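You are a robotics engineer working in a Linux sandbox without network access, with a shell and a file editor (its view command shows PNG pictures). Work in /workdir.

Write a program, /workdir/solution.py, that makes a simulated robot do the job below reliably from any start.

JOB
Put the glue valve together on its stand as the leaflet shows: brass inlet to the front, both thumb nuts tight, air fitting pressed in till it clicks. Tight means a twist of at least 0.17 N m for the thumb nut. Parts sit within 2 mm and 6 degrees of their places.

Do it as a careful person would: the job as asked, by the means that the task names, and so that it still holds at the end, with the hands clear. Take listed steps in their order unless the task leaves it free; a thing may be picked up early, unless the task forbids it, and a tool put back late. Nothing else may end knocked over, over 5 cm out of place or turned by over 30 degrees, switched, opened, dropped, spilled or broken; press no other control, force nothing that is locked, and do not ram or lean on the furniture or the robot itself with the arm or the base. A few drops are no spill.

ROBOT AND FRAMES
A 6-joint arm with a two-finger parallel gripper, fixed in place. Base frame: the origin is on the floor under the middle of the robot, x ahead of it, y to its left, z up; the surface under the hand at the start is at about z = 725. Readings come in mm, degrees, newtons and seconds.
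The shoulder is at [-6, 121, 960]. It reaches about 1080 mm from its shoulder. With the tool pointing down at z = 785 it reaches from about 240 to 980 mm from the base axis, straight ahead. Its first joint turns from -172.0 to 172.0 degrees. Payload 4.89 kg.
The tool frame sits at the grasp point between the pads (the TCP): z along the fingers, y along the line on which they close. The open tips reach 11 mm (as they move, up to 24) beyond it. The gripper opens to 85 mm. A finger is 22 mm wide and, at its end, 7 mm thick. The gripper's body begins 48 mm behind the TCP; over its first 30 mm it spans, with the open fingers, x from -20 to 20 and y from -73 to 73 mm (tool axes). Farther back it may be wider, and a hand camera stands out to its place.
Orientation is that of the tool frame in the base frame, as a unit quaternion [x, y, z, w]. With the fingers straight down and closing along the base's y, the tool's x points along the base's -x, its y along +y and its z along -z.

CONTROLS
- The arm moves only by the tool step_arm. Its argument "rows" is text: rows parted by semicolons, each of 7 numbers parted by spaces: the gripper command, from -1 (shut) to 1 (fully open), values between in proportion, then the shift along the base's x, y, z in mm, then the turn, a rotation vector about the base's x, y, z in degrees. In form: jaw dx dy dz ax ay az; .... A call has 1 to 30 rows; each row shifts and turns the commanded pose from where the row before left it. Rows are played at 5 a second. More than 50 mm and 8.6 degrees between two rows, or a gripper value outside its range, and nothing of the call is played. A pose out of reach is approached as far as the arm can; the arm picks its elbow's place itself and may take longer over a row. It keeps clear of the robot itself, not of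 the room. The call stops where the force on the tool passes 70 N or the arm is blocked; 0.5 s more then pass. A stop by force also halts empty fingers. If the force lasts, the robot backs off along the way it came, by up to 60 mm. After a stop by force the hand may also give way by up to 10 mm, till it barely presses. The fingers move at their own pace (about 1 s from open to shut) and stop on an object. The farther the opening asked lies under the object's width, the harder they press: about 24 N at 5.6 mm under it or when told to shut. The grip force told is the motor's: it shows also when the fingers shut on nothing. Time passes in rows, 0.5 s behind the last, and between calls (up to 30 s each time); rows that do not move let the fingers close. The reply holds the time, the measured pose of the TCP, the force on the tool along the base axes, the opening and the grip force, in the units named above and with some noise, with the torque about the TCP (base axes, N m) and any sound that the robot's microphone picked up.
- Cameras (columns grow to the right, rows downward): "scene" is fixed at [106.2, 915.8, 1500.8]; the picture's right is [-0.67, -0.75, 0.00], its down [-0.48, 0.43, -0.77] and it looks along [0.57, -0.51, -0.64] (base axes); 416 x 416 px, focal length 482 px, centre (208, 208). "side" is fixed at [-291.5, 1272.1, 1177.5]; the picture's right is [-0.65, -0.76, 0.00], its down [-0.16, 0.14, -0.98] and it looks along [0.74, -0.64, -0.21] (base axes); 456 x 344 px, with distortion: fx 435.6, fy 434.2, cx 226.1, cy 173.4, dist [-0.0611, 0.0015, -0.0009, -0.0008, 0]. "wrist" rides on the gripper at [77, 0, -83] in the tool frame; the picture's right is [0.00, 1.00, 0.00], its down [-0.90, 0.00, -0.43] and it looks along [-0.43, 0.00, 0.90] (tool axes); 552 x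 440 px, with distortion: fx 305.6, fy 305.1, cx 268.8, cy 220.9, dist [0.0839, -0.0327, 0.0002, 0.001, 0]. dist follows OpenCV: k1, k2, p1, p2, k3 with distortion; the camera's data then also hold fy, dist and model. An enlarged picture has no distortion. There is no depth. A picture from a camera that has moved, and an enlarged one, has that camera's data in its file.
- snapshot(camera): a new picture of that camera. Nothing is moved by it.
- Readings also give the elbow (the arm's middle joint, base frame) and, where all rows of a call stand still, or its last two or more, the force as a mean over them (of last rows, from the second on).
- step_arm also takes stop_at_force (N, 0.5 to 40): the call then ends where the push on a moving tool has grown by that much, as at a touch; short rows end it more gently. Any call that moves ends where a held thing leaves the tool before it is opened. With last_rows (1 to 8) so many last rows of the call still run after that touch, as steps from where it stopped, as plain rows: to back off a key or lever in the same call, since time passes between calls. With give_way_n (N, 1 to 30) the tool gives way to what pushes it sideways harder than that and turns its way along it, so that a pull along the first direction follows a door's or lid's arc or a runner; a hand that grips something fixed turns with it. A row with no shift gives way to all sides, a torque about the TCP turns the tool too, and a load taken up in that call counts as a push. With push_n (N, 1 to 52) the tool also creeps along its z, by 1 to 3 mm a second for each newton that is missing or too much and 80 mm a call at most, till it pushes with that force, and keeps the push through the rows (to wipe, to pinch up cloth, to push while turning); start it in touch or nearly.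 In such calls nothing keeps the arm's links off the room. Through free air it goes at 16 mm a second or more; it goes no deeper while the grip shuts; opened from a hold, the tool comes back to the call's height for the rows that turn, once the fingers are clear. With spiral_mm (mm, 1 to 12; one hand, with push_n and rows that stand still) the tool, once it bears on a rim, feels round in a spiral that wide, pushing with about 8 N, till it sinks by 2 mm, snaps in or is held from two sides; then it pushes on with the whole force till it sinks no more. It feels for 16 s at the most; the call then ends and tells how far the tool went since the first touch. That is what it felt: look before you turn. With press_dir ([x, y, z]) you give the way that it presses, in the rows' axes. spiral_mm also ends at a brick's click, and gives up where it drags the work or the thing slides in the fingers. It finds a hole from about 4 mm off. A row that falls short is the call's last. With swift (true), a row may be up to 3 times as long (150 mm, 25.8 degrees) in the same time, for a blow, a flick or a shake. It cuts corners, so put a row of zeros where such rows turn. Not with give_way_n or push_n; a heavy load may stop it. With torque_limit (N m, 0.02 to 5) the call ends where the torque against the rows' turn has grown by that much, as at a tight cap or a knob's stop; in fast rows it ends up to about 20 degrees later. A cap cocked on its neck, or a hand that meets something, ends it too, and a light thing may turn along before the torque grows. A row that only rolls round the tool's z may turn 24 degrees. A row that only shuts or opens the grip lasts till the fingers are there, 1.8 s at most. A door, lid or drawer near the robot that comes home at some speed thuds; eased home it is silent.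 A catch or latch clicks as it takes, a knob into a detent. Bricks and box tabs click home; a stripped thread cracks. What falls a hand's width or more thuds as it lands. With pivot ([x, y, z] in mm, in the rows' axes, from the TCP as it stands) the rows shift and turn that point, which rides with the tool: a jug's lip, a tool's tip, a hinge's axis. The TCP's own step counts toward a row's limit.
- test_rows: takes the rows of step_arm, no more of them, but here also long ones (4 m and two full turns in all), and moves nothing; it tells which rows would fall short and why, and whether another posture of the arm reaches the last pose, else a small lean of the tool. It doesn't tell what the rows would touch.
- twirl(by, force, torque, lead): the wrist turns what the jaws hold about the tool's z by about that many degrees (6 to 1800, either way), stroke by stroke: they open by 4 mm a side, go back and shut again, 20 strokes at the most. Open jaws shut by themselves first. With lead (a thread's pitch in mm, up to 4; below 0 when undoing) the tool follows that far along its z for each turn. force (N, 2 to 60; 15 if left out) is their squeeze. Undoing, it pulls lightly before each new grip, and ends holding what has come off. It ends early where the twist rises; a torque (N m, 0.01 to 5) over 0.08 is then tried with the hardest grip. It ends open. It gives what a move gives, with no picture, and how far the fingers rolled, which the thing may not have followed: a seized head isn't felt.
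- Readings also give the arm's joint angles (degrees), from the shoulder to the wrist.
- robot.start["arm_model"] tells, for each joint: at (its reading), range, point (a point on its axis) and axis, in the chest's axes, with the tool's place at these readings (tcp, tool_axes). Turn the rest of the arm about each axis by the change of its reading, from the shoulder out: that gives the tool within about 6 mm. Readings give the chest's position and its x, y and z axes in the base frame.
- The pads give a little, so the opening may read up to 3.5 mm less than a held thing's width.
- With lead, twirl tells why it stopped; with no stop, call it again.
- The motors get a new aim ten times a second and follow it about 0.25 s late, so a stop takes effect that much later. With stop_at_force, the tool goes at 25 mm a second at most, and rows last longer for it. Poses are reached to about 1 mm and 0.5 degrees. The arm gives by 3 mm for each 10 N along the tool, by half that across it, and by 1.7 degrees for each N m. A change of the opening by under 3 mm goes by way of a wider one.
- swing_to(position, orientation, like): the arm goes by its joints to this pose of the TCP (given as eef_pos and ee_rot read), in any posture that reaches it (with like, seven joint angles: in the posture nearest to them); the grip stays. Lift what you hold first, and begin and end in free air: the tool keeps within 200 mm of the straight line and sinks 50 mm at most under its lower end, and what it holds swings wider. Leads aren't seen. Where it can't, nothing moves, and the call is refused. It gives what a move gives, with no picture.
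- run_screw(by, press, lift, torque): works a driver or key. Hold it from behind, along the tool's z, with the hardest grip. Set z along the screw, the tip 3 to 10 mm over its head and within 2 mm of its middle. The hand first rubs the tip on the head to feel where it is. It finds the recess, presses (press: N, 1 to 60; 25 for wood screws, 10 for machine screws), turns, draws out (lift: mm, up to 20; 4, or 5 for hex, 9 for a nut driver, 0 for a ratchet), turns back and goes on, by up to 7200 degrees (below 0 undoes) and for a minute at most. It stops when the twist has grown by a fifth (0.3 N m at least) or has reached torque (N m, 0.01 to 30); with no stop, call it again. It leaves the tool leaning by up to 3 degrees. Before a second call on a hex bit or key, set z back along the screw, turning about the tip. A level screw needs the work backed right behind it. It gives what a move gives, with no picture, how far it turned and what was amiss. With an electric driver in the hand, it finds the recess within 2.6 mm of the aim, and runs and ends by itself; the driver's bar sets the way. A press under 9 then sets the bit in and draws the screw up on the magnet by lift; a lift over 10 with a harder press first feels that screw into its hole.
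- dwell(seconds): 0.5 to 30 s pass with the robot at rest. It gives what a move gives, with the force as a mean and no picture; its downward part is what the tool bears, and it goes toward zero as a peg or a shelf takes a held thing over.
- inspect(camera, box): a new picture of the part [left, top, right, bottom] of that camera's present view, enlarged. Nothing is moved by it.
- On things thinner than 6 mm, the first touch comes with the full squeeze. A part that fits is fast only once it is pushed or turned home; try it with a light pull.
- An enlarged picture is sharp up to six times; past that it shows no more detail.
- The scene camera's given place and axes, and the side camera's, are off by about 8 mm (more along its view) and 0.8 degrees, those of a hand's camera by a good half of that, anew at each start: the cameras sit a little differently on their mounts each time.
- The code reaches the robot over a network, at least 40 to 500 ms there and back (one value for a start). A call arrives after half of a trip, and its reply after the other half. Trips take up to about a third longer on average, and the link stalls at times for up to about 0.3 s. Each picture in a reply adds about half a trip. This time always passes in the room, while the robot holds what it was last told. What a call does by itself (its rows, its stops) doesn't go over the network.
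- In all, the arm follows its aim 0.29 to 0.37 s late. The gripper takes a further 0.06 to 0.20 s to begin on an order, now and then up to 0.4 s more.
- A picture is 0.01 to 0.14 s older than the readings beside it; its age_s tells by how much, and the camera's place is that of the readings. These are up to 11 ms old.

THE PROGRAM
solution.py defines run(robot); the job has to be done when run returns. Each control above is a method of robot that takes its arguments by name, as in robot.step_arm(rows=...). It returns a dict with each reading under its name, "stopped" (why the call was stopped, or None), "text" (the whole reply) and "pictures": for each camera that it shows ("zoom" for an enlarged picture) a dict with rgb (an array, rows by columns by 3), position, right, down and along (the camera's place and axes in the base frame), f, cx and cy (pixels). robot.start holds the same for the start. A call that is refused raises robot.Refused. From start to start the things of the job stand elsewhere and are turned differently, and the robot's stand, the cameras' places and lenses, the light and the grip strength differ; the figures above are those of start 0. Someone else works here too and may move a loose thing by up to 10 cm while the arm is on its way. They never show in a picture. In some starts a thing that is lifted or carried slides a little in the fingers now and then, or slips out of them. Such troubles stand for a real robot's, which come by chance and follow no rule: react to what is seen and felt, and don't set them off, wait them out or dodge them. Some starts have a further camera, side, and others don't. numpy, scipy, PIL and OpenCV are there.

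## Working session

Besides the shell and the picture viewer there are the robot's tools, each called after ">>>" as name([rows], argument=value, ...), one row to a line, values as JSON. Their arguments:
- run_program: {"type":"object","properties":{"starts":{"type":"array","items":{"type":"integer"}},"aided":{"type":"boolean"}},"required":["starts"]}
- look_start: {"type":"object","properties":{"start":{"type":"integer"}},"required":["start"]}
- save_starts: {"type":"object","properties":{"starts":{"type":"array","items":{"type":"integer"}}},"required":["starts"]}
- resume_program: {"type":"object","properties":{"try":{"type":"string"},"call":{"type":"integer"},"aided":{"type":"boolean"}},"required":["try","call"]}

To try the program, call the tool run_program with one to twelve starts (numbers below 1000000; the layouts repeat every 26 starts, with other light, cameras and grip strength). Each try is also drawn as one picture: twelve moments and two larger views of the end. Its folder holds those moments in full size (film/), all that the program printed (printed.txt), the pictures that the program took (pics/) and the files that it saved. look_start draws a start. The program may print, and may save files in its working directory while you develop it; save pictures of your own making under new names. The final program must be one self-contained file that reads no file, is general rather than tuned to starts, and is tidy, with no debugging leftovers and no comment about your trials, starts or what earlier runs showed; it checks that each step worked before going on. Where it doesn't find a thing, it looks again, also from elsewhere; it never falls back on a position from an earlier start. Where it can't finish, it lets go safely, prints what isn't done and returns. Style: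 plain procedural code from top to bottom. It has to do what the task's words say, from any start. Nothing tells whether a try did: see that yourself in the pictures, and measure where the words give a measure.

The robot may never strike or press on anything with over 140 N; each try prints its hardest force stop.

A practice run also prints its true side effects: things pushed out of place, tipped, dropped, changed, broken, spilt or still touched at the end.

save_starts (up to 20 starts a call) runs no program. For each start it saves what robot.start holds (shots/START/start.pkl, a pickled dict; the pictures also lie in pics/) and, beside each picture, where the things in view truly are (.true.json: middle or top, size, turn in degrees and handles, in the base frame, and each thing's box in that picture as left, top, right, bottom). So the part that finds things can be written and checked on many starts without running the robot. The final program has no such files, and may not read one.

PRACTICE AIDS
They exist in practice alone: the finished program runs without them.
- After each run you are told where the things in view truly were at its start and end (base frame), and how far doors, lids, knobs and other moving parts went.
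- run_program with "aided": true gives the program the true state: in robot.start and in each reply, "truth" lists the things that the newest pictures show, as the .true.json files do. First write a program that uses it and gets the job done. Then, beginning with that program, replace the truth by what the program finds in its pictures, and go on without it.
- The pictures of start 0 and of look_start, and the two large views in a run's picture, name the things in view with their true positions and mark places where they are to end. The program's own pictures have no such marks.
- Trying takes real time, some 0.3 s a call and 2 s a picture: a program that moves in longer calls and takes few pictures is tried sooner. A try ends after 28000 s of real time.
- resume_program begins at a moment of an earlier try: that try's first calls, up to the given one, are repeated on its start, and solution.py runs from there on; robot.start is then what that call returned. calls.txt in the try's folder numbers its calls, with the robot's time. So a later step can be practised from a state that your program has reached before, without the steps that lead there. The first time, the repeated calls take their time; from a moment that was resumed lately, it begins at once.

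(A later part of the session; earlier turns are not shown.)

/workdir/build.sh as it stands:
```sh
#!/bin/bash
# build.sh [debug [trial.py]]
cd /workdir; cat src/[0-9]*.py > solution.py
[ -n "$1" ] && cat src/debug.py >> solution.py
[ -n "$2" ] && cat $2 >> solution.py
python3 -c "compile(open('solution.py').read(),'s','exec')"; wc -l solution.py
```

```bash
cd /workdir && ./build.sh && wc -l solution.py && awk 'length>100' solution.py | head; cp solution.py bak/solution_063.py; cp -r src bak/src_i; python -c "import ast;ast.parse(open('solution.py').read())"; grep -n "truth\|debug\|open(" solution.py | head
```

```text
1634 solution.py
1634 solution.py
```

>>> run_program(starts=[358842,571636,216404,483092,437556,956368,646556,945401,729255,745402,832022,884019])

```text
start 358842: the program ran to its end; ended at 1193 s after 527 calls; force stops 0; side effects: none; picture: runs/063_start358842/film.png
truly, at the start (base frame, mm): seat plate middle [526.0, 325.0, 730.0], turned -27.0 degrees; glue chamber middle [660.0, 419.0, 735.0], turned -115.0 degrees; gland plate middle [717.0, 593.0, 730.0], turned 123.0 degrees; air cylinder middle [572.0, 142.0, 736.0], turned -114.0 degrees; cylinder cover middle [651.0, 1.0, 730.0], turned -114.0 degrees; piston needle middle [729.0, 51.0, 734.0], turned -63.0 degrees; thumb nut middle [577.0, 622.0, 733.0], turned 7.0 degrees; thumb nut middle [576.0, 460.0, 733.0], turned 47.0 degrees; air fitting middle [710.0, 150.0, 774.0], turned 0.0 degrees
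truly, at the end (base frame, mm): seat plate middle [670.0, 290.0, 766.0], turned 90.0 degrees; glue chamber middle [661.0, 290.0, 781.0], turned -90.0 degrees; gland plate middle [670.0, 291.0, 796.0], turned 90.0 degrees; air cylinder middle [671.0, 289.0, 812.0], turned -90.0 degrees; cylinder cover middle [671.0, 290.0, 828.0], turned -90.0 degrees; piston needle middle [670.0, 290.0, 791.0], turned -169.0 degrees; thumb nut middle [670.0, 316.0, 841.0], turned -59.0 degrees; thumb nut middle [670.0, 264.0, 841.0], turned 1.0 degrees; air fitting middle [671.0, 290.0, 842.0], turned 85.0 degrees; leaflet middle [924.0, 329.0, 858.0], turned -92.0 degrees
Setback: the piston needle left the fingers.
Setback: the air cylinder left the fingers.
Setback: the second thumb nut has moved.
The valve is put together.

start 571636: the program ran to its end; ended at 1299 s after 541 calls; force stops 0; side effects: none; picture: runs/063_start571636/film.png
truly, at the start (base frame, mm): seat plate middle [651.0, 517.0, 730.0], turned 46.0 degrees; glue chamber middle [816.0, 680.0, 735.0], turned 109.0 degrees; gland plate middle [744.0, 506.0, 730.0], turned 89.0 degrees; air cylinder middle [543.0, 177.0, 736.0], turned -99.0 degrees; cylinder cover middle [550.0, 462.0, 730.0], turned 153.0 degrees; piston needle middle [775.0, 354.0, 734.0], turned -109.0 degrees; thumb nut middle [638.0, 665.0, 733.0], turned -37.0 degrees; thumb nut middle [475.0, 475.0, 733.0], turned -33.0 degrees; air fitting middle [710.0, 250.0, 774.0], turned 0.0 degrees
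truly, at the end (base frame, mm): seat plate middle [670.0, 390.0, 766.0], turned 90.0 degrees; glue chamber middle [661.0, 390.0, 781.0], turned -90.0 degrees; gland plate middle [670.0, 390.0, 796.0], turned 90.0 degrees; air cylinder middle [670.0, 390.0, 812.0], turned -90.0 degrees; cylinder cover middle [670.0, 389.0, 828.0], turned -90.0 degrees; piston needle middle [670.0, 390.0, 791.0], turned 93.0 degrees; thumb nut middle [670.0, 416.0, 841.0], turned -65.0 degrees; thumb nut middle [670.0, 364.0, 841.0], turned -75.0 degrees; air fitting middle [670.0, 389.0, 842.0], turned 76.0 degrees; leaflet middle [938.0, 393.0, 858.0], turned -89.0 degrees
Setback: the glue chamber left the fingers.
Setback: the piston needle left the fingers.
Setback: the piston needle left the fingers.
The valve is put together.

start 216404: the program ran to its end; ended at 1008 s after 418 calls; force stops 0; side effects: none; picture: runs/063_start216404/film.png
truly, at the start (base frame, mm): seat plate middle [627.0, 711.0, 730.0], turned -49.0 degrees; glue chamber middle [505.0, 423.0, 735.0], turned -94.0 degrees; gland plate middle [707.0, 526.0, 730.0], turned 178.0 degrees; air cylinder middle [632.0, 110.0, 736.0], turned 151.0 degrees; cylinder cover middle [537.0, 300.0, 730.0], turned -52.0 degrees; piston needle middle [615.0, 361.0, 734.0], turned -163.0 degrees; thumb nut middle [660.0, 599.0, 733.0], turned 6.0 degrees; thumb nut middle [483.0, 553.0, 733.0], turned -119.0 degrees; air fitting middle [710.0, 200.0, 774.0], turned 0.0 degrees
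truly, at the end (base frame, mm): seat plate middle [671.0, 340.0, 766.0], turned -90.0 degrees; glue chamber middle [662.0, 340.0, 781.0], turned -90.0 degrees; gland plate middle [670.0, 340.0, 796.0], turned -90.0 degrees; air cylinder middle [670.0, 340.0, 812.0], turned -90.0 degrees; cylinder cover middle [670.0, 340.0, 828.0], turned 90.0 degrees; piston needle middle [670.0, 340.0, 791.0], turned -170.0 degrees; thumb nut middle [670.0, 314.0, 841.0], turned -54.0 degrees; thumb nut middle [670.0, 366.0, 841.0], turned -175.0 degrees; air fitting middle [670.0, 340.0, 842.0], turned 70.0 degrees; leaflet middle [901.0, 403.0, 858.0], turned -80.0 degrees
The valve is put together.

start 483092: the program ran to its end; ended at 1104 s after 412 calls; force stops 0; side effects: none; picture: runs/063_start483092/film.png
truly, at the start (base frame, mm): seat plate middle [653.0, 313.0, 730.0], turned -61.0 degrees; glue chamber middle [739.0, 488.0, 735.0], turned -2.0 degrees; gland plate middle [752.0, 626.0, 730.0], turned -178.0 degrees; air cylinder middle [862.0, 285.0, 736.0], turned -59.0 degrees; cylinder cover middle [619.0, 192.0, 730.0], turned 172.0 degrees; piston needle middle [824.0, 126.0, 734.0], turned 32.0 degrees; thumb nut middle [587.0, 634.0, 733.0], turned 92.0 degrees; thumb nut middle [669.0, 577.0, 733.0], turned 49.0 degrees; air fitting middle [810.0, 200.0, 774.0], turned 0.0 degrees
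truly, at the end (base frame, mm): seat plate middle [771.0, 340.0, 766.0], turned 90.0 degrees; glue chamber middle [761.0, 339.0, 781.0], turned -90.0 degrees; gland plate middle [771.0, 340.0, 796.0], turned -90.0 degrees; air cylinder middle [770.0, 340.0, 812.0], turned 90.0 degrees; cylinder cover middle [770.0, 339.0, 828.0], turned -90.0 degrees; piston needle middle [770.0, 340.0, 791.0], turned 177.0 degrees; thumb nut middle [770.0, 314.0, 841.0], turned 37.0 degrees; thumb nut middle [770.0, 366.0, 841.0], turned -5.0 degrees; air fitting middle [770.0, 339.0, 842.0], turned 86.0 degrees; leaflet middle [1042.0, 296.0, 858.0], turned -89.0 degrees
Setback: the seat plate has moved.
The valve is put together.

start 437556: the program ran to its end; ended at 1121 s after 471 calls; force stops 0; side effects: none; picture: runs/063_start437556/film.png
truly, at the start (base frame, mm): seat plate middle [596.0, 493.0, 730.0], turned -20.0 degrees; glue chamber middle [766.0, 381.0, 735.0], turned -150.0 degrees; gland plate middle [645.0, 765.0, 730.0], turned -30.0 degrees; air cylinder middle [552.0, 297.0, 736.0], turned -68.0 degrees; cylinder cover middle [505.0, 167.0, 730.0], turned 67.0 degrees; piston needle middle [590.0, 123.0, 734.0], turned 30.0 degrees; thumb nut middle [592.0, 660.0, 733.0], turned -4.0 degrees; thumb nut middle [527.0, 581.0, 733.0], turned -135.0 degrees; air fitting middle [710.0, 250.0, 774.0], turned 0.0 degrees
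truly, at the end (base frame, mm): seat plate middle [671.0, 390.0, 766.0], turned 90.0 degrees; glue chamber middle [661.0, 390.0, 781.0], turned -90.0 degrees; gland plate middle [669.0, 390.0, 796.0], turned 90.0 degrees; air cylinder middle [670.0, 389.0, 812.0], turned 90.0 degrees; cylinder cover middle [670.0, 389.0, 828.0], turned 90.0 degrees; piston needle middle [670.0, 390.0, 791.0], turned 179.0 degrees; thumb nut middle [670.0, 364.0, 841.0], turned -58.0 degrees; thumb nut middle [670.0, 416.0, 841.0], turned 179.0 degrees; air fitting middle [670.0, 389.0, 842.0], turned 86.0 degrees; leaflet middle [941.0, 449.0, 858.0], turned -91.0 degrees
Setback: the glue chamber has moved.
Setback: the cylinder cover left the fingers.
The valve is put together.

start 956368: the program ran to its end; ended at 1176 s after 470 calls; force stops 0; side effects: none; picture: runs/063_start956368/film.png
truly, at the start (base frame, mm): seat plate middle [829.0, 394.0, 730.0], turned -13.0 degrees; glue chamber middle [921.0, 537.0, 735.0], turned 57.0 degrees; gland plate middle [534.0, 430.0, 730.0], turned 72.0 degrees; air cylinder middle [666.0, -74.0, 736.0], turned -31.0 degrees; cylinder cover middle [655.0, 106.0, 730.0], turned 80.0 degrees; piston needle middle [793.0, 323.0, 734.0], turned -6.0 degrees; thumb nut middle [744.0, 530.0, 733.0], turned 36.0 degrees; thumb nut middle [821.0, 481.0, 733.0], turned 3.0 degrees; air fitting middle [860.0, 100.0, 774.0], turned 0.0 degrees
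truly, at the end (base frame, mm): seat plate middle [821.0, 240.0, 766.0], turned 90.0 degrees; glue chamber middle [811.0, 241.0, 781.0], turned -90.0 degrees; gland plate middle [820.0, 241.0, 796.0], turned 90.0 degrees; air cylinder middle [821.0, 240.0, 812.0], turned 90.0 degrees; cylinder cover middle [821.0, 240.0, 828.0], turned 90.0 degrees; piston needle middle [820.0, 240.0, 791.0], turned -172.0 degrees; thumb nut middle [820.0, 214.0, 841.0], turned -15.0 degrees; thumb nut middle [820.0, 266.0, 841.0], turned -27.0 degrees; air fitting middle [821.0, 240.0, 842.0], turned 90.0 degrees; leaflet middle [1047.0, 186.0, 858.0], turned -78.0 degrees
The valve is put together.

start 646556: the program ran to its end; ended at 1250 s after 439 calls; force stops 0; side effects: none; picture: runs/063_start646556/film.png
truly, at the start (base frame, mm): seat plate middle [523.0, 482.0, 730.0], turned -138.0 degrees; glue chamber middle [749.0, 576.0, 735.0], turned -113.0 degrees; gland plate middle [671.0, 559.0, 730.0], turned -94.0 degrees; air cylinder middle [441.0, 356.0, 736.0], turned -8.0 degrees; cylinder cover middle [781.0, 272.0, 730.0], turned -29.0 degrees; piston needle middle [781.0, 142.0, 734.0], turned -72.0 degrees; thumb nut middle [592.0, 633.0, 733.0], turned -38.0 degrees; thumb nut middle [541.0, 590.0, 733.0], turned -33.0 degrees; air fitting middle [710.0, 200.0, 774.0], turned 0.0 degrees
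truly, at the end (base frame, mm): seat plate middle [671.0, 340.0, 766.0], turned -90.0 degrees; glue chamber middle [661.0, 340.0, 781.0], turned -90.0 degrees; gland plate middle [670.0, 340.0, 796.0], turned -90.0 degrees; air cylinder middle [670.0, 341.0, 812.0], turned 90.0 degrees; cylinder cover middle [670.0, 339.0, 828.0], turned -90.0 degrees; piston needle middle [670.0, 340.0, 791.0], turned -147.0 degrees; thumb nut middle [670.0, 314.0, 841.0], turned -102.0 degrees; thumb nut middle [670.0, 366.0, 841.0], turned -88.0 degrees; air fitting middle [670.0, 339.0, 842.0], turned 90.0 degrees; leaflet middle [940.0, 327.0, 858.0], turned -91.0 degrees
The valve is put together.

start 945401: the program ran to its end; ended at 1087 s after 414 calls; force stops 0; side effects: none; picture: runs/063_start945401/film.png
truly, at the start (base frame, mm): seat plate middle [774.0, 441.0, 730.0], turned 102.0 degrees; glue chamber middle [567.0, 344.0, 735.0], turned -129.0 degrees; gland plate middle [657.0, 690.0, 730.0], turned 106.0 degrees; air cylinder middle [619.0, 220.0, 736.0], turned -178.0 degrees; cylinder cover middle [801.0, 279.0, 730.0], turned -77.0 degrees; piston needle middle [615.0, 141.0, 734.0], turned 170.0 degrees; thumb nut middle [587.0, 484.0, 733.0], turned -28.0 degrees; thumb nut middle [655.0, 474.0, 733.0], turned 75.0 degrees; air fitting middle [760.0, 150.0, 774.0], turned 0.0 degrees
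truly, at the end (base frame, mm): seat plate middle [721.0, 291.0, 766.0], turned 90.0 degrees; glue chamber middle [711.0, 291.0, 781.0], turned -90.0 degrees; gland plate middle [720.0, 291.0, 796.0], turned 90.0 degrees; air cylinder middle [720.0, 290.0, 812.0], turned -90.0 degrees; cylinder cover middle [720.0, 290.0, 828.0], turned -90.0 degrees; piston needle middle [720.0, 290.0, 791.0], turned 178.0 degrees; thumb nut middle [720.0, 264.0, 841.0], turned -71.0 degrees; thumb nut middle [720.0, 316.0, 841.0], turned 34.0 degrees; air fitting middle [720.0, 290.0, 842.0], turned 90.0 degrees; leaflet middle [973.0, 354.0, 858.0], turned -93.0 degrees
The valve is put together.

start 729255: the program ran to its end; ended at 578 s after 286 calls; force stops 0; side effects: none; picture: runs/063_start729255/film.png
truly, at the start (base frame, mm): seat plate middle [547.0, 302.0, 730.0], turned -3.0 degrees; glue chamber middle [799.0, 751.0, 735.0], turned 173.0 degrees; gland plate middle [793.0, 584.0, 730.0], turned 53.0 degrees; air cylinder middle [829.0, 283.0, 736.0], turned 91.0 degrees; cylinder cover middle [592.0, 433.0, 730.0], turned -139.0 degrees; piston needle middle [821.0, 496.0, 734.0], turned 166.0 degrees; thumb nut middle [599.0, 662.0, 733.0], turned -3.0 degrees; thumb nut middle [663.0, 617.0, 733.0], turned -146.0 degrees; air fitting middle [760.0, 300.0, 774.0], turned 0.0 degrees
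truly, at the end (base frame, mm): seat plate middle [720.0, 441.0, 766.0], turned 90.0 degrees; glue chamber middle [882.0, 766.0, 735.0], turned 173.0 degrees; gland plate middle [793.0, 584.0, 730.0], turned 53.0 degrees; air cylinder middle [829.0, 283.0, 736.0], turned 91.0 degrees; cylinder cover middle [592.0, 433.0, 730.0], turned -139.0 degrees; piston needle middle [821.0, 496.0, 734.0], turned 166.0 degrees; thumb nut middle [599.0, 662.0, 733.0], turned -3.0 degrees; thumb nut middle [663.0, 617.0, 733.0], turned -146.0 degrees; air fitting middle [760.0, 300.0, 774.0], turned 0.0 degrees; leaflet middle [993.0, 489.0, 858.0], turned -90.0 degrees
Setback: the glue chamber has moved.
Setback: the glue chamber cannot be gripped where it lies.
Setback: the glue chamber cannot be gripped where it lies.
Setback: the glue chamber cannot be gripped where it lies.
Setback: the glue chamber cannot be gripped where it lies.
Setback: the glue chamber cannot be gripped where it lies.
Setback: the glue chamber cannot be gripped where it lies.
Setback: the glue chamber cannot be gripped where it lies.
Setback: the glue chamber cannot be gripped where it lies.
Setback: the glue chamber cannot be gripped where it lies.
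Setback: the glue chamber cannot be gripped where it lies.
Setback: the glue chamber cannot be gripped where it lies.
Setback: the glue chamber cannot be gripped where it lies.
Setback: the glue chamber cannot be gripped where it lies.
Setback: the glue chamber cannot be gripped where it lies.
Setback: the glue chamber cannot be gripped where it lies.
Setback: the glue chamber cannot be gripped where it lies.
Setback: the glue chamber cannot be gripped where it lies.
Setback: the glue chamber cannot be gripped where it lies.
Setback: the glue chamber cannot be gripped where it lies.
Setback: the glue chamber cannot be gripped where it lies.
Setback: the glue chamber cannot be gripped where it lies.
Setback: the glue chamber cannot be gripped where it lies.
Setback: the glue chamber cannot be gripped where it lies.
Not done: glue chamber, gland plate, piston needle, air cylinder, cylinder cover, first thumb nut, second thumb nut, air fitting.

start 745402: the program ran to its end; ended at 1074 s after 445 calls; force stops 0; side effects: none; picture: runs/063_start745402/film.png
truly, at the start (base frame, mm): seat plate middle [596.0, 313.0, 730.0], turned 30.0 degrees; glue chamber middle [581.0, 547.0, 735.0], turned -88.0 degrees; gland plate middle [620.0, 402.0, 730.0], turned 173.0 degrees; air cylinder middle [756.0, 107.0, 736.0], turned -30.0 degrees; cylinder cover middle [481.0, 137.0, 730.0], turned 165.0 degrees; piston needle middle [934.0, 68.0, 734.0], turned 168.0 degrees; thumb nut middle [657.0, 642.0, 733.0], turned 95.0 degrees; thumb nut middle [509.0, 436.0, 733.0], turned 12.0 degrees; air fitting middle [760.0, 200.0, 774.0], turned 0.0 degrees
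truly, at the end (base frame, mm): seat plate middle [720.0, 340.0, 766.0], turned 90.0 degrees; glue chamber middle [711.0, 340.0, 781.0], turned -90.0 degrees; gland plate middle [721.0, 340.0, 796.0], turned -90.0 degrees; air cylinder middle [721.0, 340.0, 812.0], turned 90.0 degrees; cylinder cover middle [721.0, 340.0, 828.0], turned -90.0 degrees; piston needle middle [721.0, 340.0, 791.0], turned 169.0 degrees; thumb nut middle [720.0, 314.0, 841.0], turned 39.0 degrees; thumb nut middle [720.0, 366.0, 841.0], turned -38.0 degrees; air fitting middle [721.0, 340.0, 842.0], turned 86.0 degrees; leaflet middle [919.0, 387.0, 858.0], turned -84.0 degrees
The valve is put together.

start 832022: the program ran to its end; ended at 1171 s after 478 calls; force stops 0; side effects: none; picture: runs/063_start832022/film.png
truly, at the start (base frame, mm): seat plate middle [651.0, 214.0, 730.0], turned 82.0 degrees; glue chamber middle [924.0, 469.0, 735.0], turned -90.0 degrees; gland plate middle [779.0, 458.0, 730.0], turned 20.0 degrees; air cylinder middle [913.0, -34.0, 736.0], turned 94.0 degrees; cylinder cover middle [699.0, 19.0, 730.0], turned 163.0 degrees; piston needle middle [790.0, 223.0, 740.0], turned 167.0 degrees; thumb nut middle [698.0, 539.0, 733.0], turned 118.0 degrees; thumb nut middle [840.0, 383.0, 733.0], turned -138.0 degrees; air fitting middle [860.0, 100.0, 774.0], turned 0.0 degrees
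truly, at the end (base frame, mm): seat plate middle [820.0, 240.0, 766.0], turned 90.0 degrees; glue chamber middle [810.0, 240.0, 781.0], turned -90.0 degrees; gland plate middle [820.0, 241.0, 796.0], turned 91.0 degrees; air cylinder middle [820.0, 240.0, 812.0], turned -90.0 degrees; cylinder cover middle [820.0, 240.0, 828.0], turned -90.0 degrees; piston needle middle [820.0, 240.0, 791.0], turned -167.0 degrees; thumb nut middle [820.0, 214.0, 841.0], turned 46.0 degrees; thumb nut middle [820.0, 266.0, 841.0], turned -173.0 degrees; air fitting middle [820.0, 240.0, 842.0], turned 90.0 degrees; leaflet middle [1069.0, 194.0, 858.0], turned -92.0 degrees
Setback: the fingers did not close on the piston needle.
The valve is put together.

start 884019: the program ran to its end; ended at 1223 s after 480 calls; force stops 0; side effects: none; picture: runs/063_start884019/film.png
truly, at the start (base frame, mm): seat plate middle [825.0, 326.0, 730.0], turned -3.0 degrees; glue chamber middle [857.0, 660.0, 735.0], turned 141.0 degrees; gland plate middle [751.0, 562.0, 730.0], turned -32.0 degrees; air cylinder middle [568.0, 215.0, 736.0], turned 67.0 degrees; cylinder cover middle [562.0, 419.0, 730.0], turned -72.0 degrees; piston needle middle [671.0, 338.0, 740.0], turned 112.0 degrees; thumb nut middle [553.0, 625.0, 733.0], turned -11.0 degrees; thumb nut middle [675.0, 635.0, 733.0], turned -30.0 degrees; air fitting middle [760.0, 250.0, 774.0], turned 0.0 degrees
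truly, at the end (base frame, mm): seat plate middle [720.0, 389.0, 766.0], turned 90.0 degrees; glue chamber middle [712.0, 390.0, 781.0], turned -90.0 degrees; gland plate middle [720.0, 391.0, 796.0], turned 90.0 degrees; air cylinder middle [720.0, 391.0, 812.0], turned 90.0 degrees; cylinder cover middle [720.0, 390.0, 828.0], turned -90.0 degrees; piston needle middle [720.0, 390.0, 791.0], turned -145.0 degrees; thumb nut middle [720.0, 364.0, 841.0], turned -72.0 degrees; thumb nut middle [720.0, 416.0, 841.0], turned -78.0 degrees; air fitting middle [720.0, 390.0, 842.0], turned 85.0 degrees; leaflet middle [989.0, 390.0, 858.0], turned -90.0 degrees
Setback: the glue chamber has moved.
The valve is put together.
```

View /workdir/runs/063_start729255/film.png

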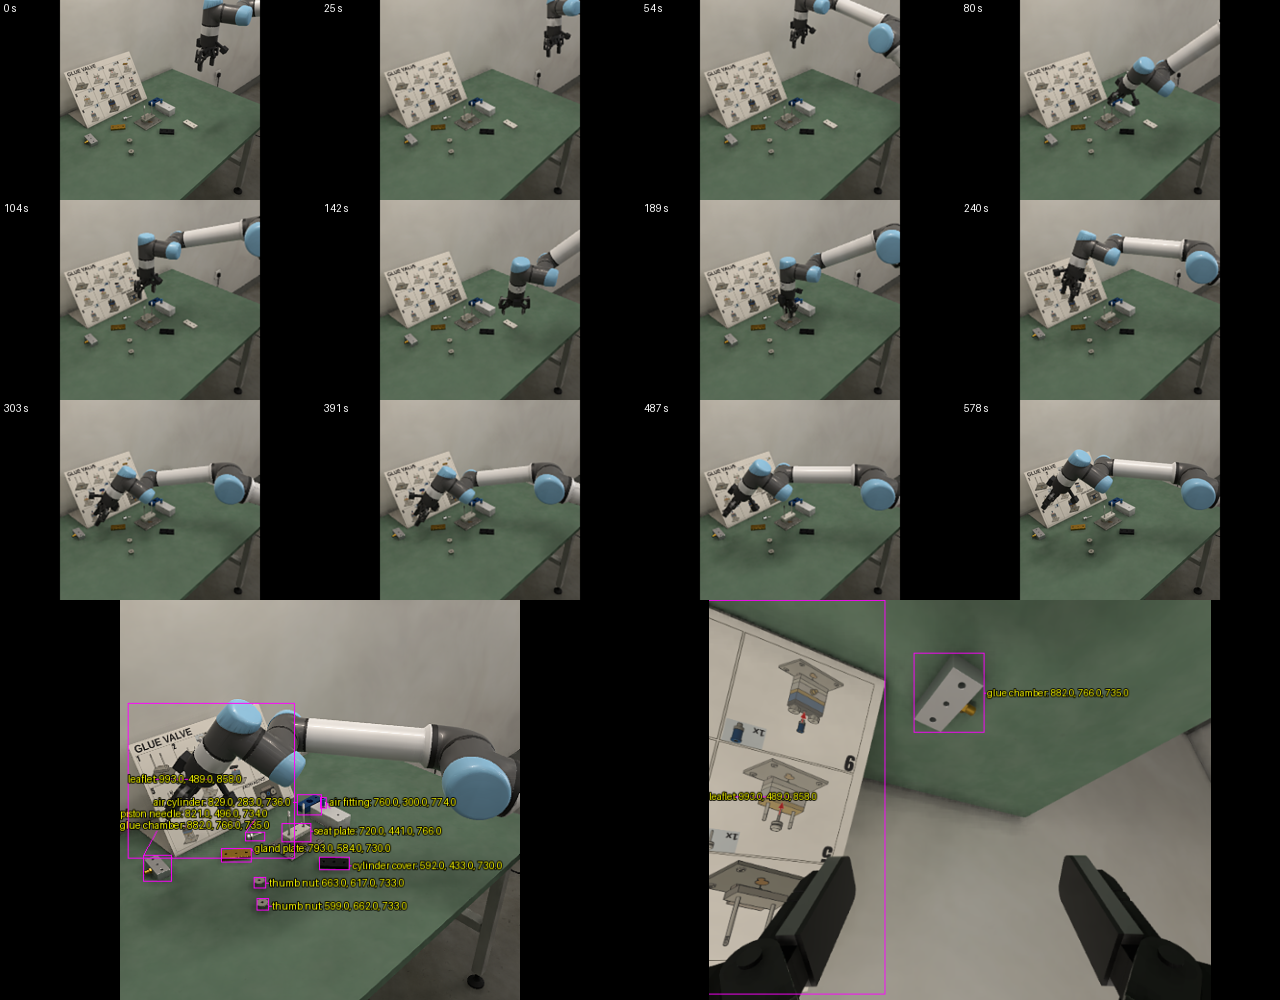

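```bash
cd /workdir && cat src/3_arm.py
```

```text
# ---------------------------------------------------------------- the arm's reach and bulk

OPEN, SHUT = 85, 0
LINK_RADII = np.array([45, 58, 58, 66])
HAND_BODY = [box((-20, 20), (-38, 38), (-96, -49)), cylinder(41, (-200, -93)),
             box((-56, -28), (-20, 20), (-122, -77)), box((28, 101), (-17, 17), (-128, -75))]
HAND_BODY_HULL = cage(HAND_BODY, 9)


def measure_arm(start):
    """Take the link lengths from the robot's own model."""
    model = start['arm_model']
    points, axes = np.array(model['point']), np.array(model['axis'])
    arm.shoulder = points[0] + start['chest position']
    arm.upper = norm(np.cross(points[3] - points[1], axes[1]))
    arm.fore = norm(np.cross(points[4] - points[3], axes[1]))
    arm.offset = (points[5] - points[0]) @ axes[1]
    arm.wrist = abs((points[6] - points[5]) @ axes[5])
    arm.hand = abs((model['tcp'] - points[5]) @ axes[6])


def posture(pose):
    """How the arm would stand at a tool pose, and by how much it could reach farther."""
    ahead = pose[:3, 2]
    wrist = pose[:3, 3] - arm.hand * ahead
    out = wrist - arm.shoulder
    swing = np.arctan2(out[1], out[0]) - np.arcsin(min(arm.offset / norm(out[:2]), 1))
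    side = np.array([-np.sin(swing), np.cos(swing), 0])
    link = unit(np.cross(ahead, side))
    knee = wrist - arm.wrist * link
    forearm_end = knee - arm.offset * side
    roll = np.degrees(np.arctan2(link @ pose[:3, 1], -link @ pose[:3, 0]))
    stretch = norm(forearm_end - arm.shoulder)
    possible = abs(roll) < 167 and abs(ahead @ side) < .85 and stretch > 240 and norm(out[:2]) > 250
    inward = (arm.shoulder - forearm_end) / stretch
    cosine = (arm.fore ** 2 + stretch ** 2 - arm.upper ** 2) / (2 * arm.fore * stretch)
    bend = np.arccos(np.clip(cosine, -1, 1))
    elbow = forearm_end + arm.fore * (np.cos(bend) * inward + np.sin(bend) * np.cross(side, inward))
    links = np.array([(wrist + 45 * ahead, wrist - 20 * ahead),
                      (wrist, knee - 12 * link),
                      (knee, forearm_end - 5 * side),
                      (forearm_end + 15 * side, (forearm_end + elbow) / 2 + 15 * side)])
    return SimpleNamespace(spare=arm.upper + arm.fore - 2 - stretch if possible else -1,
                           roll=roll, yaw=np.degrees(swing) - roll, links=links)


def fingertip(gap):
    """How far the fingertips reach beyond the TCP at an opening."""
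    return np.sqrt(57.15 ** 2 - (gap / 2 - 4.9) ** 2) - 32.6


def fingers(gap):
    """The fingers' solids and points on them, in the tool frame."""
    gap = round(gap)
    if gap not in arm.fingers:
        tip, face = fingertip(gap), gap / 2
        parts = [((-11, 11), (face, face + 7), (tip - 38, tip)),
                 ((-8, 8), (face, face + 13.5), (tip - 42, tip - 5)),
                 ((-18, 18), (face - 2, face + 32), (tip - 58, tip - 37)),
                 ((-20, 20), (5, 63 + gap / 8), (-95, tip - 56))]
        solids = [box(*part, within=frame(yaw=yaw)) for part in parts for yaw in (0, 180)]
        arm.fingers[gap] = solids, np.r_[cage(solids[:4], 4), cage(solids[4:], 8)]
    return arm.fingers[gap]


def middle_of(name):
    return apply(bench.at[name], SHAPES[name].middle)


def clears_floor(pose, gap, floor):
    return (apply(pose, fingers(gap)[1])[:, 2].min() > floor - 1.5
            and apply(pose, HAND_BODY_HULL)[:, 2].min() > floor + 6)


def clearance(pose, gap, ignore=(), load=False):
    """The room between the arm (and its load) and the things; below 0 if the pose can't be had."""
    stance = posture(pose)
    if stance.spare < 0 or not clears_floor(pose, gap, bench.z):
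        return -1
    links = np.linspace(stance.links[:, 0], stance.links[:, 1], 12)
    underside = (links[..., 2] - LINK_RADII).min()
    solids, points = fingers(gap)
    solids, points = solids + HAND_BODY, apply(pose, np.r_[points, HAND_BODY_HULL])
    if load:
        points = np.r_[points, apply(pose @ arm.grip, SHAPES[arm.held].hull)]
    room, near = min(30, underside - bench.z - 8), [np.zeros((1, 3))]
    for name, place in bench.at.items():
        form, middle = SHAPES[name], middle_of(name)
        if underside < middle[2] + form.radius + 30:
            room = min(room, (distance(form.solids, place, links) - LINK_RADII).min())
        close = norm(points - middle, axis=1) < form.radius + 40
        if name not in ignore and close.any():
            room = min(room, distance(form.solids, place, points[close]).min())
            near.append(apply(place, form.hull))
    near = np.concatenate(near)
    if load:
        room = min(room, distance(SHAPES[arm.held].solids, pose @ arm.grip, near).min())
    return min(room, distance(solids, pose, near).min())


# ---------------------------------------------------------------- moving

def take_readings(reply):
    arm.reply = reply
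    arm.pose = frame(reply['eef_pos'])
    arm.pose[:3, :3] = Rotation.from_quat(reply['ee_rot']).as_matrix()
    arm.gap = reply['finger_gap']
    arm.heard += ' '.join(text for text in reply['text'].splitlines() if text.startswith('heard'))
    return reply


def way(start, goal, step):
    """Poses on the straight way to a goal, with the wrist rolling through its allowed range."""
    ends = []
    for pose in (start, goal):
        tilt = tipping((0, 0, -1), pose[:3, 2])
        yaw = heading(-Rotation.from_rotvec(-tilt, degrees=True).apply(pose[:3, 0]))
        usual = posture(pose).yaw
        ends.append(np.r_[pose[:3, 3], tilt, usual + wrap(yaw - usual)])
    change = ends[1] - ends[0]
    count = int(max(norm(change[:3]) / step, (norm(change[3:6]) + abs(change[6])) / 7.5)) + 1
    stops = np.linspace(*ends, count + 1)
    return [nudge(stop[:6]) @ frame(yaw=stop[6], pitch=180) for stop in stops]


def row(shift=(0, 0, 0), turn=(0, 0, 0)):
    return ' '.join(f'{value:.4f}' for value in (2 * arm.asked_gap / OPEN - 1, *shift, *turn))


def play(rows, **options):
    """Play rows; return why they were stopped, if they were."""
    for first in range(0, len(rows), 30):
        reply = take_readings(arm.robot.step_arm(rows=';'.join(rows[first:first + 30]), **options))
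        if reply['stopped']:
            return reply['stopped']
    return None


def note_fall(name):
    """From now on a part, and its like, may lie any way up."""
    bench.fallen.update(alike(name))


def move(goal, step=40, rest=0, **options):
    """Go straight toward a pose, and check that what was held still is."""
    poses = way(arm.pose, goal, step)
    rows = [row(b[:3, 3] - a[:3, 3], turn_between(a, b)) for a, b in zip(poses, poses[1:])]
    stopped = play(rows + [row()] * rest, **options)
    if arm.held and stopped:
        play([row()])
    if arm.held and arm.gap < max(arm.width - 5.5, .4):
        name, arm.held = arm.held, None
        back = (poses[0] - arm.pose)[:3, 3]
        last_held = apply(arm.pose @ arm.grip, SHAPES[name].middle)
        bench.expected[name] = last_held + unit(back) * min(norm(back), 2 * step)
        note_fall(name)
        raise Setback(f'the {name} left the fingers')
    return stopped


def glide(goal, step=40):
    """Move through free air."""
    for _ in range(2):
        stopped = move(goal, step, rest=1)
        if stopped:
            raise Setback(f'the arm was stopped: {stopped}')
        if norm(goal[:3, 3] - arm.pose[:3, 3]) < 6:
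            return
    raise Setback('the arm fell short')


def settle(goal, within=.45):
    """Correct the pose until the readings agree with the goal."""
    for _ in range(10):
        miss = goal[:3, 3] - arm.pose[:3, 3]
        if norm(miss * (1, 1, .4)) < within and norm(turn_between(arm.pose, goal)) < within:
            return
        glide(goal, 10)
        within += .02


def feel(goal, force, step=2):
    """Go toward a pose until something is felt; return how far above it the tool stayed."""
    move(goal, step, stop_at_force=force)
    return arm.pose[2, 3] - goal[2, 3]


def set_gap(gap):
    if gap != arm.asked_gap:
        arm.asked_gap = gap
        play([row()] * 2)


def routes(start, goal):
    """Lists of corners to a goal, from the straightest to the highest and most roundabout."""
    yield [goal]
    for pull, height in product((0, 70, 180), (90, 130, 170, 220, 280, 340)):
        corners = []
        for pose in (start, goal):
            inward = unit((arm.shoulder - pose[:3, 3]) * (1, 1, 0))
            climb = max(bench.z + height - pose[2, 3], 0)
            corners.append(raised(frame(pull * inward) @ pose, climb))
        yield [*corners, goal]
        if pull:
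            first, last = (raised(pose, corner[2, 3] - pose[2, 3])
                           for pose, corner in zip((start, goal), corners))
            yield [first, corners[1], goal]
            yield [corners[0], last, goal]
            yield [first, *corners, last, goal]


def travel(goal):
    """Go to a pose by a way that keeps clear of everything on the bench."""
    def room(pose):
        return clearance(pose, arm.gap, load=bool(arm.held))

    def is_free(pose):
        slack = min(spare + norm(pose[:3, 3] - end[:3, 3]) / 6 for end, spare in ends)
        return room(pose) >= min(slack - 1, margin)

    ends = [(pose, room(pose)) for pose in (arm.pose, goal)]
    for margin, corners in product((14, 4), routes(arm.pose, goal)):
        legs = [(a, b) for a, b in zip([arm.pose, *corners], corners) if not np.allclose(a, b)]
        between = (pose for leg in legs for pose in way(*leg, 18)[1:])
        if all(map(is_free, corners)) and all(map(is_free, between)):
            for _, corner in legs:
                glide(corner, 20 if arm.held or margin < 10 else 45)
            return
    raise Setback('no free way was found')


# ---------------------------------------------------------------- looking

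def photograph(point=None, radius=0):
    """An enlarged picture round a point, or of all that lies above the fingers."""
    play([row()])
    lens = camera.lens
    size = np.array(lens['rgb'].shape[1::-1])
    if point is None:
        low, high = size * (.17, 0), size * (.8, .6)
    else:
        local = apply(inv(arm.pose @ camera.mount), point)
        centre = local[:2] / local[2] * lens['f'] + (lens['cx'], lens['cy'])
        half = np.clip(radius / local[2] * lens['f'], 37, size[1] / 2) * size / size[1]
        centre = np.clip(centre, half, size - half)
        low, high = centre - half, centre + half
    window = [int(edge) for edge in (*low, *high)]
    zoom = arm.robot.inspect(camera='wrist', box=window)['pictures']['zoom']
    return mounted(SimpleNamespace(
        rgb=cv2.GaussianBlur(np.asarray(zoom['rgb'], np.float32), (0, 0), .7), tool=arm.pose,
        f=zoom['f'], centre=np.array([zoom['cx'], zoom['cy']]) - .5,
        unexplained=np.ones(zoom['rgb'].shape[:2], np.float32),
        blinds=[] if point is None else [(fingers(arm.gap)[0][:6], arm.pose)]))


def viewing_pose(point, range_, yaw, tilt, aside=12):
    """The tool pose that shows a point at a range, so many degrees off the fingers' direction."""
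    sight = range_ * frame(pitch=-aside)[:3, 2]
    return frame(point, yaw, 180 - tilt) @ frame(-camera.mount[:3, 3] - sight)


def go_and_view(point, ignore=(), apart_from=(), range_=210):
    """Bring the camera over a point, as steeply as it can be and away from earlier views."""
    outward, present_yaw = heading(point - arm.shoulder), posture(arm.pose).yaw
    options = []
    for yaw, tilt, extra in product(range(-165, 166, 15), range(-36, 49, 12), (0, 70)):
        pose = viewing_pose(point, range_ + extra, outward + yaw, tilt)
        sight = unit(apply(pose, camera.mount[:3, 3]) - point)
        stance = posture(pose)
        if stance.spare > 6 and pose[2, 3] > bench.z + 70:
            cost = lean(sight) + extra / 7 + abs(stance.yaw - present_yaw) / 15 + abs(yaw) / 30
            cost += sum(3 * max(0, 24 - norm(tipping(sight, eye - point))) for eye in apart_from)
            ray = point + np.arange(15, range_, 8)[:, None] * sight
            cost += sum(6 * max(0, 8 - distance(SHAPES[name].solids, place, ray).min())
                        for name, place in bench.at.items() if name not in ignore)
            options.append((cost, pose))
    for _, pose in sorted(options, key=lambda option: option[0]):
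        if clearance(pose, arm.gap) > 15:
            travel(pose)
            return
    raise Setback('no place to look from was found')


def explained(picture, sought):
    """The picture with the edges of the known things marked, so that searches pass them over."""
    picture = aimed(picture, picture.pose)
    picture.blinds, picture.unexplained = [], picture.unexplained.copy()
    for name in set(bench.at) - {LEAFLET, *sought}:
        edges = visible_edges(picture, SHAPES[name], bench.at[name])
        ends = edges[:, :1] + edges[:, 1:] * [[-.5], [.5]] * SHAPES[name].spacing
        cv2.polylines(picture.unexplained, project(picture, ends).astype(np.int32), False, 0, 5)
    return picture


def find_leaflet(pictures):
    """The leaflet's foot is the longest straight border of a large bright patch near the stand."""
    stand = bench.at[STAND][:2, 3]
    border = []
    for picture in pictures:
        on_bench = colours(picture.rgb)['bench']
        _, labels, stats, _ = cv2.connectedComponentsWithStats((~on_bench).astype(np.uint8))
        large = (stats[labels, 4] > 6000) & ~on_bench
        beside_bench = cv2.dilate(on_bench.astype(np.uint8), np.ones((3, 3))) > 0
        rows, columns = np.nonzero(large & beside_bench)
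        border.append(unproject(picture, np.c_[columns, rows], bench.z)[:, :2] - stand)
    border = np.unique(np.rint(np.concatenate(border) / 2), axis=0) * 2
    border = border[norm(border, axis=1) < 390]
    bins = np.arange(60, 330, 3), np.arange(-400, 401, 10)
    best = 0, None
    for yaw in range(-180, 180):
        depth, along = (border @ frame(yaw=yaw)[:2, :2]).T
        filled = np.histogram2d(depth, along, bins)[0] > 0
        filled = (filled[1:] | filled[:-1]).astype(np.float32)
        lengths = cv2.blur(filled, (43, 1), borderType=cv2.BORDER_CONSTANT)
        _, share, _, (column, band) = cv2.minMaxLoc(cv2.GaussianBlur(lengths, (3, 3), 0))
        if share > best[0]:
            foot = frame((63 + 3 * band, 10 * column - 395, 0))
            best = share, frame((*stand, bench.z), yaw) @ foot
    if best[0] > .45:
        bench.at[LEAFLET] = best[1]


def is_possible(name, pose):
    """Tell whether a part at a pose stays out of the bench and of the things that stay put."""
    form = SHAPES[name]
    points = apply(pose, np.r_[form.hull, (form.hull + form.middle) / 2])
    rooms = [points[:, 2].min() - bench.z]
    if name in PINS and lean(pose[:3, 2]) < 15:  # its point may stand in a hole
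        points = points[points[:, 2] > pose[2, 3] + entry_height(name)]
    rooms += [distance(solids, place, points).min() for solids, place in fixtures(name)]
    return min(rooms) > -3


def note_sightings(pictures, names):
    """Enter the named things where the pictures show them best; return those that were seen."""
    kinds = {NUTS[0] if name in NUTS else name for name in names}
    found = [seen for picture in pictures for seen in sightings(explained(picture, names), kinds)]
    found.sort(key=lambda seen: -seen[0] - (seen[1] in (CHAMBER, STAND)) / 2)
    taken = [name for name in bench.at if name not in names and name in PLACES]
    for score, kind, pose in found:
        spot = apply(pose, SHAPES[kind].middle)
        vacant = [name for name in alike(kind) if name in names and name not in taken]
        crowded = any(norm(middle_of(name) - spot) < 22 for name in taken)
        if score > .5 and vacant and not crowded and is_possible(kind, pose):
            moves = [norm(middle_of(name) - spot) if name in bench.at else 30 for name in vacant]
            name = vacant[np.argmin(moves)]
            bench.at[name] = pose
            taken.append(name)
    return [name for name in names if name in taken]


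def overhead(radius, bearings):
    """Pictures from high over the bench, along an arc round the shoulder."""
    pictures = []
    for bearing in bearings:
        tilt = np.interp(radius, (430, 560, 680, 780), (-10, 0, 0, 5))
        above = frame((*arm.shoulder[:2], bench.z + 395), bearing)
        pose = above @ frame((radius, 0, 0), pitch=180 - tilt) @ frame(-camera.mount[:3, 3])
        if clearance(pose, arm.gap) > 10:
            travel(pose)
            pictures.append(photograph())
    return pictures


def survey(shift=0):
    """Pictures of all the bench round the stand."""
    middle = heading(bench.at[STAND][:3, 3] - arm.shoulder) + shift
    arcs = ((680, (25, 0, -25)), (430, (-40, -4, 32)),
            (560, (38, 10, -18, -46)), (780, (-40, -22, -4, 14, 32)))
    return [picture for radius, bearings in arcs
            for picture in overhead(radius, middle + np.array(bearings))]


def find_stand():
    """Look round for the stand. Its size in the picture tells how far forward the camera sits."""
    pictures = []
    for radius, bearing in product((680, 600, 780, 500), (0, 20, 40, 30, 10, 60, -20, -40, -60)):
        for picture in overhead(radius, [bearing]):
            pictures.append(picture)
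            learn_bench_colour(pictures)
            for _, _, rough in sightings(picture, [STAND]):
                score, pose = refine([picture], SHAPES[STAND], rough, ANY_RANGE, reaches=WIDEST)
                foot = cast(picture, pose[:3, 3], bench.z)
                if score > .55 and norm(foot - pose[:3, 3]) < 50:
                    camera.mount = inv(picture.tool) @ frame(foot - pose[:3, 3]) @ picture.pose
                    bench.at[STAND] = frame(foot, heading(pose[:, 0]))
                    return
    raise Setback('the stand was not found')


def calibrate():
    """View the stand from many sides, and fit its pose and the camera's true mount together."""
    form, pictures, poses = SHAPES[STAND], [], []
    front = heading(bench.at[STAND][:, 0])
    views = ((330, 0, 0, 14), (200, 0, 35, 14), (230, -55, 25, 14),
             (200, -90, 0, 18), (250, -140, -20, 10), (200, 0, 0, 18),
             (230, 55, 25, 10), (200, 90, 0, 18), (250, 140, -20, 14))
    for range_, yaw, tilt, aside in views:
        target = apply(bench.at[STAND], (0, 0, 45))
        pose = viewing_pose(target, range_ + 20, front + yaw, tilt, aside)
        if clearance(pose, OPEN) > 15:
            travel(pose)
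            turns = [bench.at[STAND] @ frame(yaw=yaw) for yaw in (-2, 0, 2)]
            rough = search(photograph(target, 125), form, turns, 60, 2)[1]
            picture = photograph(apply(rough, (0, 0, 45)), 80)
            score, pose = refine([picture], form, rough, ANY_RANGE, reaches=WIDEST)
            if score > .45:
                pictures.append(picture)
                poses.append(pose)
    if len(pictures) < 5:
        raise Setback('the stand was not seen well enough')

    def assume(values):
        camera.mount, bench.at[STAND] = mount @ nudge(values[:6]), first @ nudge(values[6:])
        pictures[:] = map(mounted, pictures)

    def misses(values):
        assume(values)
        return np.concatenate([values * (.03, .03, .03, .3, .3, .3, 0, 0, 0, 9, 9, 0)] + [
            ((project(picture, apply(bench.at[STAND], points)) - pixels) * across).sum(1) * weight
            for picture, (points, pixels, across, weight) in zip(pictures, matches)])

    mount, first, values = camera.mount, frame(bench.at[STAND][:3, 3], front), np.zeros(12)
    for _ in range(2):
        matches = []
        for picture, pose in zip(pictures, poses):
            edges = visible_edges(picture, form, pose)
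            matches.append((apply(inv(pose), edges[:, 0]), *match_edges(picture, edges, .8)))
        values = least_squares(misses, values, loss='soft_l1', f_scale=.15).x
        assume(values)
        poses = [bench.at[STAND]] * len(pictures)
    if np.median(abs(misses(values))) > .4:
        raise Setback('the views of the stand do not agree')
    bench.z = bench.at[STAND][2, 3]


def find_everything():
    find_stand()
    pictures = survey()
    learn_bench_colour(pictures)
    note_sightings(pictures, [STAND, HOLDER])
    find_leaflet(pictures)
    calibrate()
    pictures = [mounted(picture) for picture in pictures]
    find_leaflet(pictures)
    if note_sightings(pictures, [HOLDER]) or note_sightings(survey(7), [HOLDER]):
        ends = [bench.at[HOLDER] @ frame(yaw=yaw) @ IN_HOLDER for yaw in (0, 180)]
        votes = [sum(right_colour(picture, SHAPES[FITTING], end) for picture in pictures)
                 for end in ends]
        bench.at[FITTING] = ends[np.argmax(votes)]
    note_sightings(pictures, [*PLATES, NEEDLE, *NUTS])
    return True


def close_up(name, point, radius):
    """A picture of a part that knows what else may hide some of it."""
    picture = photograph(point, radius)
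    picture.blinds += [(SHAPES[other].solids, place) for other, place in bench.at.items()
                       if other not in (name, LEAFLET) and norm(middle_of(other) - point) < 130]
    return picture


def about_middle(name, pose, turns):
    """The pose turned about the part's middle by each of the rotation vectors."""
    pivot = frame(apply(pose, SHAPES[name].middle))
    return [pivot @ nudge(np.r_[0, 0, 0, turn]) @ inv(pivot) @ pose for turn in turns]


def measure(name):
    """Look at a part from two sides where it was last seen; tell whether it is still there."""
    form, pose, pictures = SHAPES[name], bench.at.pop(name), []
    for _ in range(2):
        point = apply(pose, form.middle)
        go_and_view(point, [], [picture.eye for picture in pictures])
        picture = close_up(name, point, form.radius + 20)
        if not pictures:
            turns = about_middle(name, pose, [(0, 0, yaw) for yaw in range(-12, 13, 4)])
            starts = [search(picture, form, turns, 14, .7)[1]]
            if name in NUTS and name in bench.fallen:  # it looks much the same upside down
                starts += [starts[0] @ frame((0, 0, height), roll=180) for height in (16, 21)]
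        pictures.append(picture)
        level_score, level = refine(pictures, form, starts[0], ON_BENCH)
        score, pose = max((refine(pictures, form, start, ANYHOW, reaches=WIDE) for start in starts),
                          key=lambda fit: fit[0])
        propped = abs(apply(pose, form.hull) - apply(level, form.hull))[:, 2].max()
        if score < level_score + .04 or propped < 3.5:
            pose = level
        if max(score, level_score) < .45 or not right_colour(picture, form, pose):
            return False
    if is_possible(name, pose):
        bench.at[name] = face_up(name, pose)
    return name in bench.at


def last_look(name):
    """From where the hand is, see by how much a part lies off its measured place."""
    form, pose = SHAPES[name], bench.at[name]
    picture = close_up(name, middle_of(name), form.radius + 12)
    if len(visible_edges(picture, form, pose)) < GLIMPSE:
        return frame()
    score, seen = refine([picture], form, pose, ON_BENCH)
    shift = apply(seen, form.middle) - middle_of(name)
    if score < .4 or norm(shift) > 3:
        raise Setback(f'the {name} has moved')
    return frame(shift)


def look_around(spot):
    """Note the parts that lie on the bench round a spot; return those that were seen."""
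    spot = np.r_[spot[:2], bench.z + 10]
    names = [name for name in PLACES if name != arm.held
             and (name not in bench.at or middle_of(name)[2] < bench.z + 30)]
    go_and_view(spot, bench.at, range_=330)
    return note_sightings([photograph(spot, 150)], names)


def slide(picture, name, poses, reach, cell):
    """Search across the picture for a part, which keeps turning the same side to the camera."""
    form = SHAPES[name]
    score, pose = search(picture, form, poses, reach, cell, picture.pose @ frame(pitch=180))
    before, after = (apply(place, form.middle) - picture.eye for place in (poses[0], pose))
    return score, about_middle(name, pose, [tipping(before, after)])[0]


def likely_poses(picture, name, spot):
    """The poses of a part, turned any way, that best match the edges not yet accounted for."""
    form, picture = SHAPES[name], explained(picture, [name])
    sides = [frame(pitch=pitch) @ frame(yaw=yaw)
             for pitch in range(0, 91 if form.repeats else 181, 15)
             for yaw in np.arange(0, form.repeats or 1, 18 / (np.sin(np.radians(pitch)) + .01))]
    facing = nudge(np.r_[spot, tipping((0, 0, 1), picture.eye - spot)])
    found = []
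    for side in sides:
        poses = [facing @ frame(yaw=spin) @ side @ frame(-form.middle) for spin in range(0, 360, 6)]
        score, pose = slide(picture, name, poses, 90, form.radius / 22)
        if score > .2 and right_colour(picture, form, pose):
            found.append((score, pose))
    return [refine([picture], form, pose, ANYHOW, reaches=WIDE)[1]
            for _, pose in sorted(found, key=lambda fit: -fit[0])[:8]]


def find_tumbled(name, spot):
    """Seek a part that lies any way round a spot, also against or on other things."""
    form, pictures, fits = SHAPES[name], [], []
    for _ in range(3):
        go_and_view(spot, bench.at, [picture.eye for picture in pictures], 270)
        pictures.append(close_up(name, spot, 110))
        pictures[-1].likely = likely_poses(pictures[-1], name, spot)
    for first, second in permutations(pictures, 2):
        for pose in first.likely:
            sight = apply(pose, form.middle) - first.eye
            cross_sight = apply(slide(second, name, [pose], 30, 1)[1], form.middle) - second.eye
            stretch = np.linalg.pinv(np.c_[sight, -cross_sight])[0] @ (second.eye - first.eye)
            crossing = frame((stretch - 1) * sight) @ pose
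            score, pose = refine(pictures, form, crossing, ANYHOW, reaches=WIDE)
            if score > .45 and is_possible(name, pose):
                fits.append((score, pose))
    for _, pose in sorted(fits, key=lambda fit: -fit[0])[:2]:
        bench.at[name] = pose
        if measure(name):
            return True
    return False


def locate(name):
    """Find a part anew: where it was, else round about there, else anywhere on the bench."""
    set_gap(OPEN)
    if name in bench.at:
        bench.expected[name] = middle_of(name)
        if measure(name):
            return
    spot = bench.expected.get(name, middle_of(STAND))
    if name in look_around(spot) and measure(name):
        return
    note_fall(name)
    loose = [other for other in bench.at if other not in (STAND, LEAFLET, *bench.done)]
    spots = [np.r_[spot[:2], bench.z + 20],
             *apply(bench.at[STAND], [(0, 0, z) for z in (20, 115, 70)]),
             *(middle_of(other) + (0, 0, 15) for other in loose)]
    spots.sort(key=lambda at: round(norm((at - spot)[:2])))
    for shift, batch in ((7, spots[:4]), (-20, spots[4:7]), (25, spots[7:])):
        if any(find_tumbled(name, at) for at in batch):
            return
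        if note_sightings(survey(shift), [name]) and measure(name):
            return
    raise DeadEnd(f'the {name} was not found')
```

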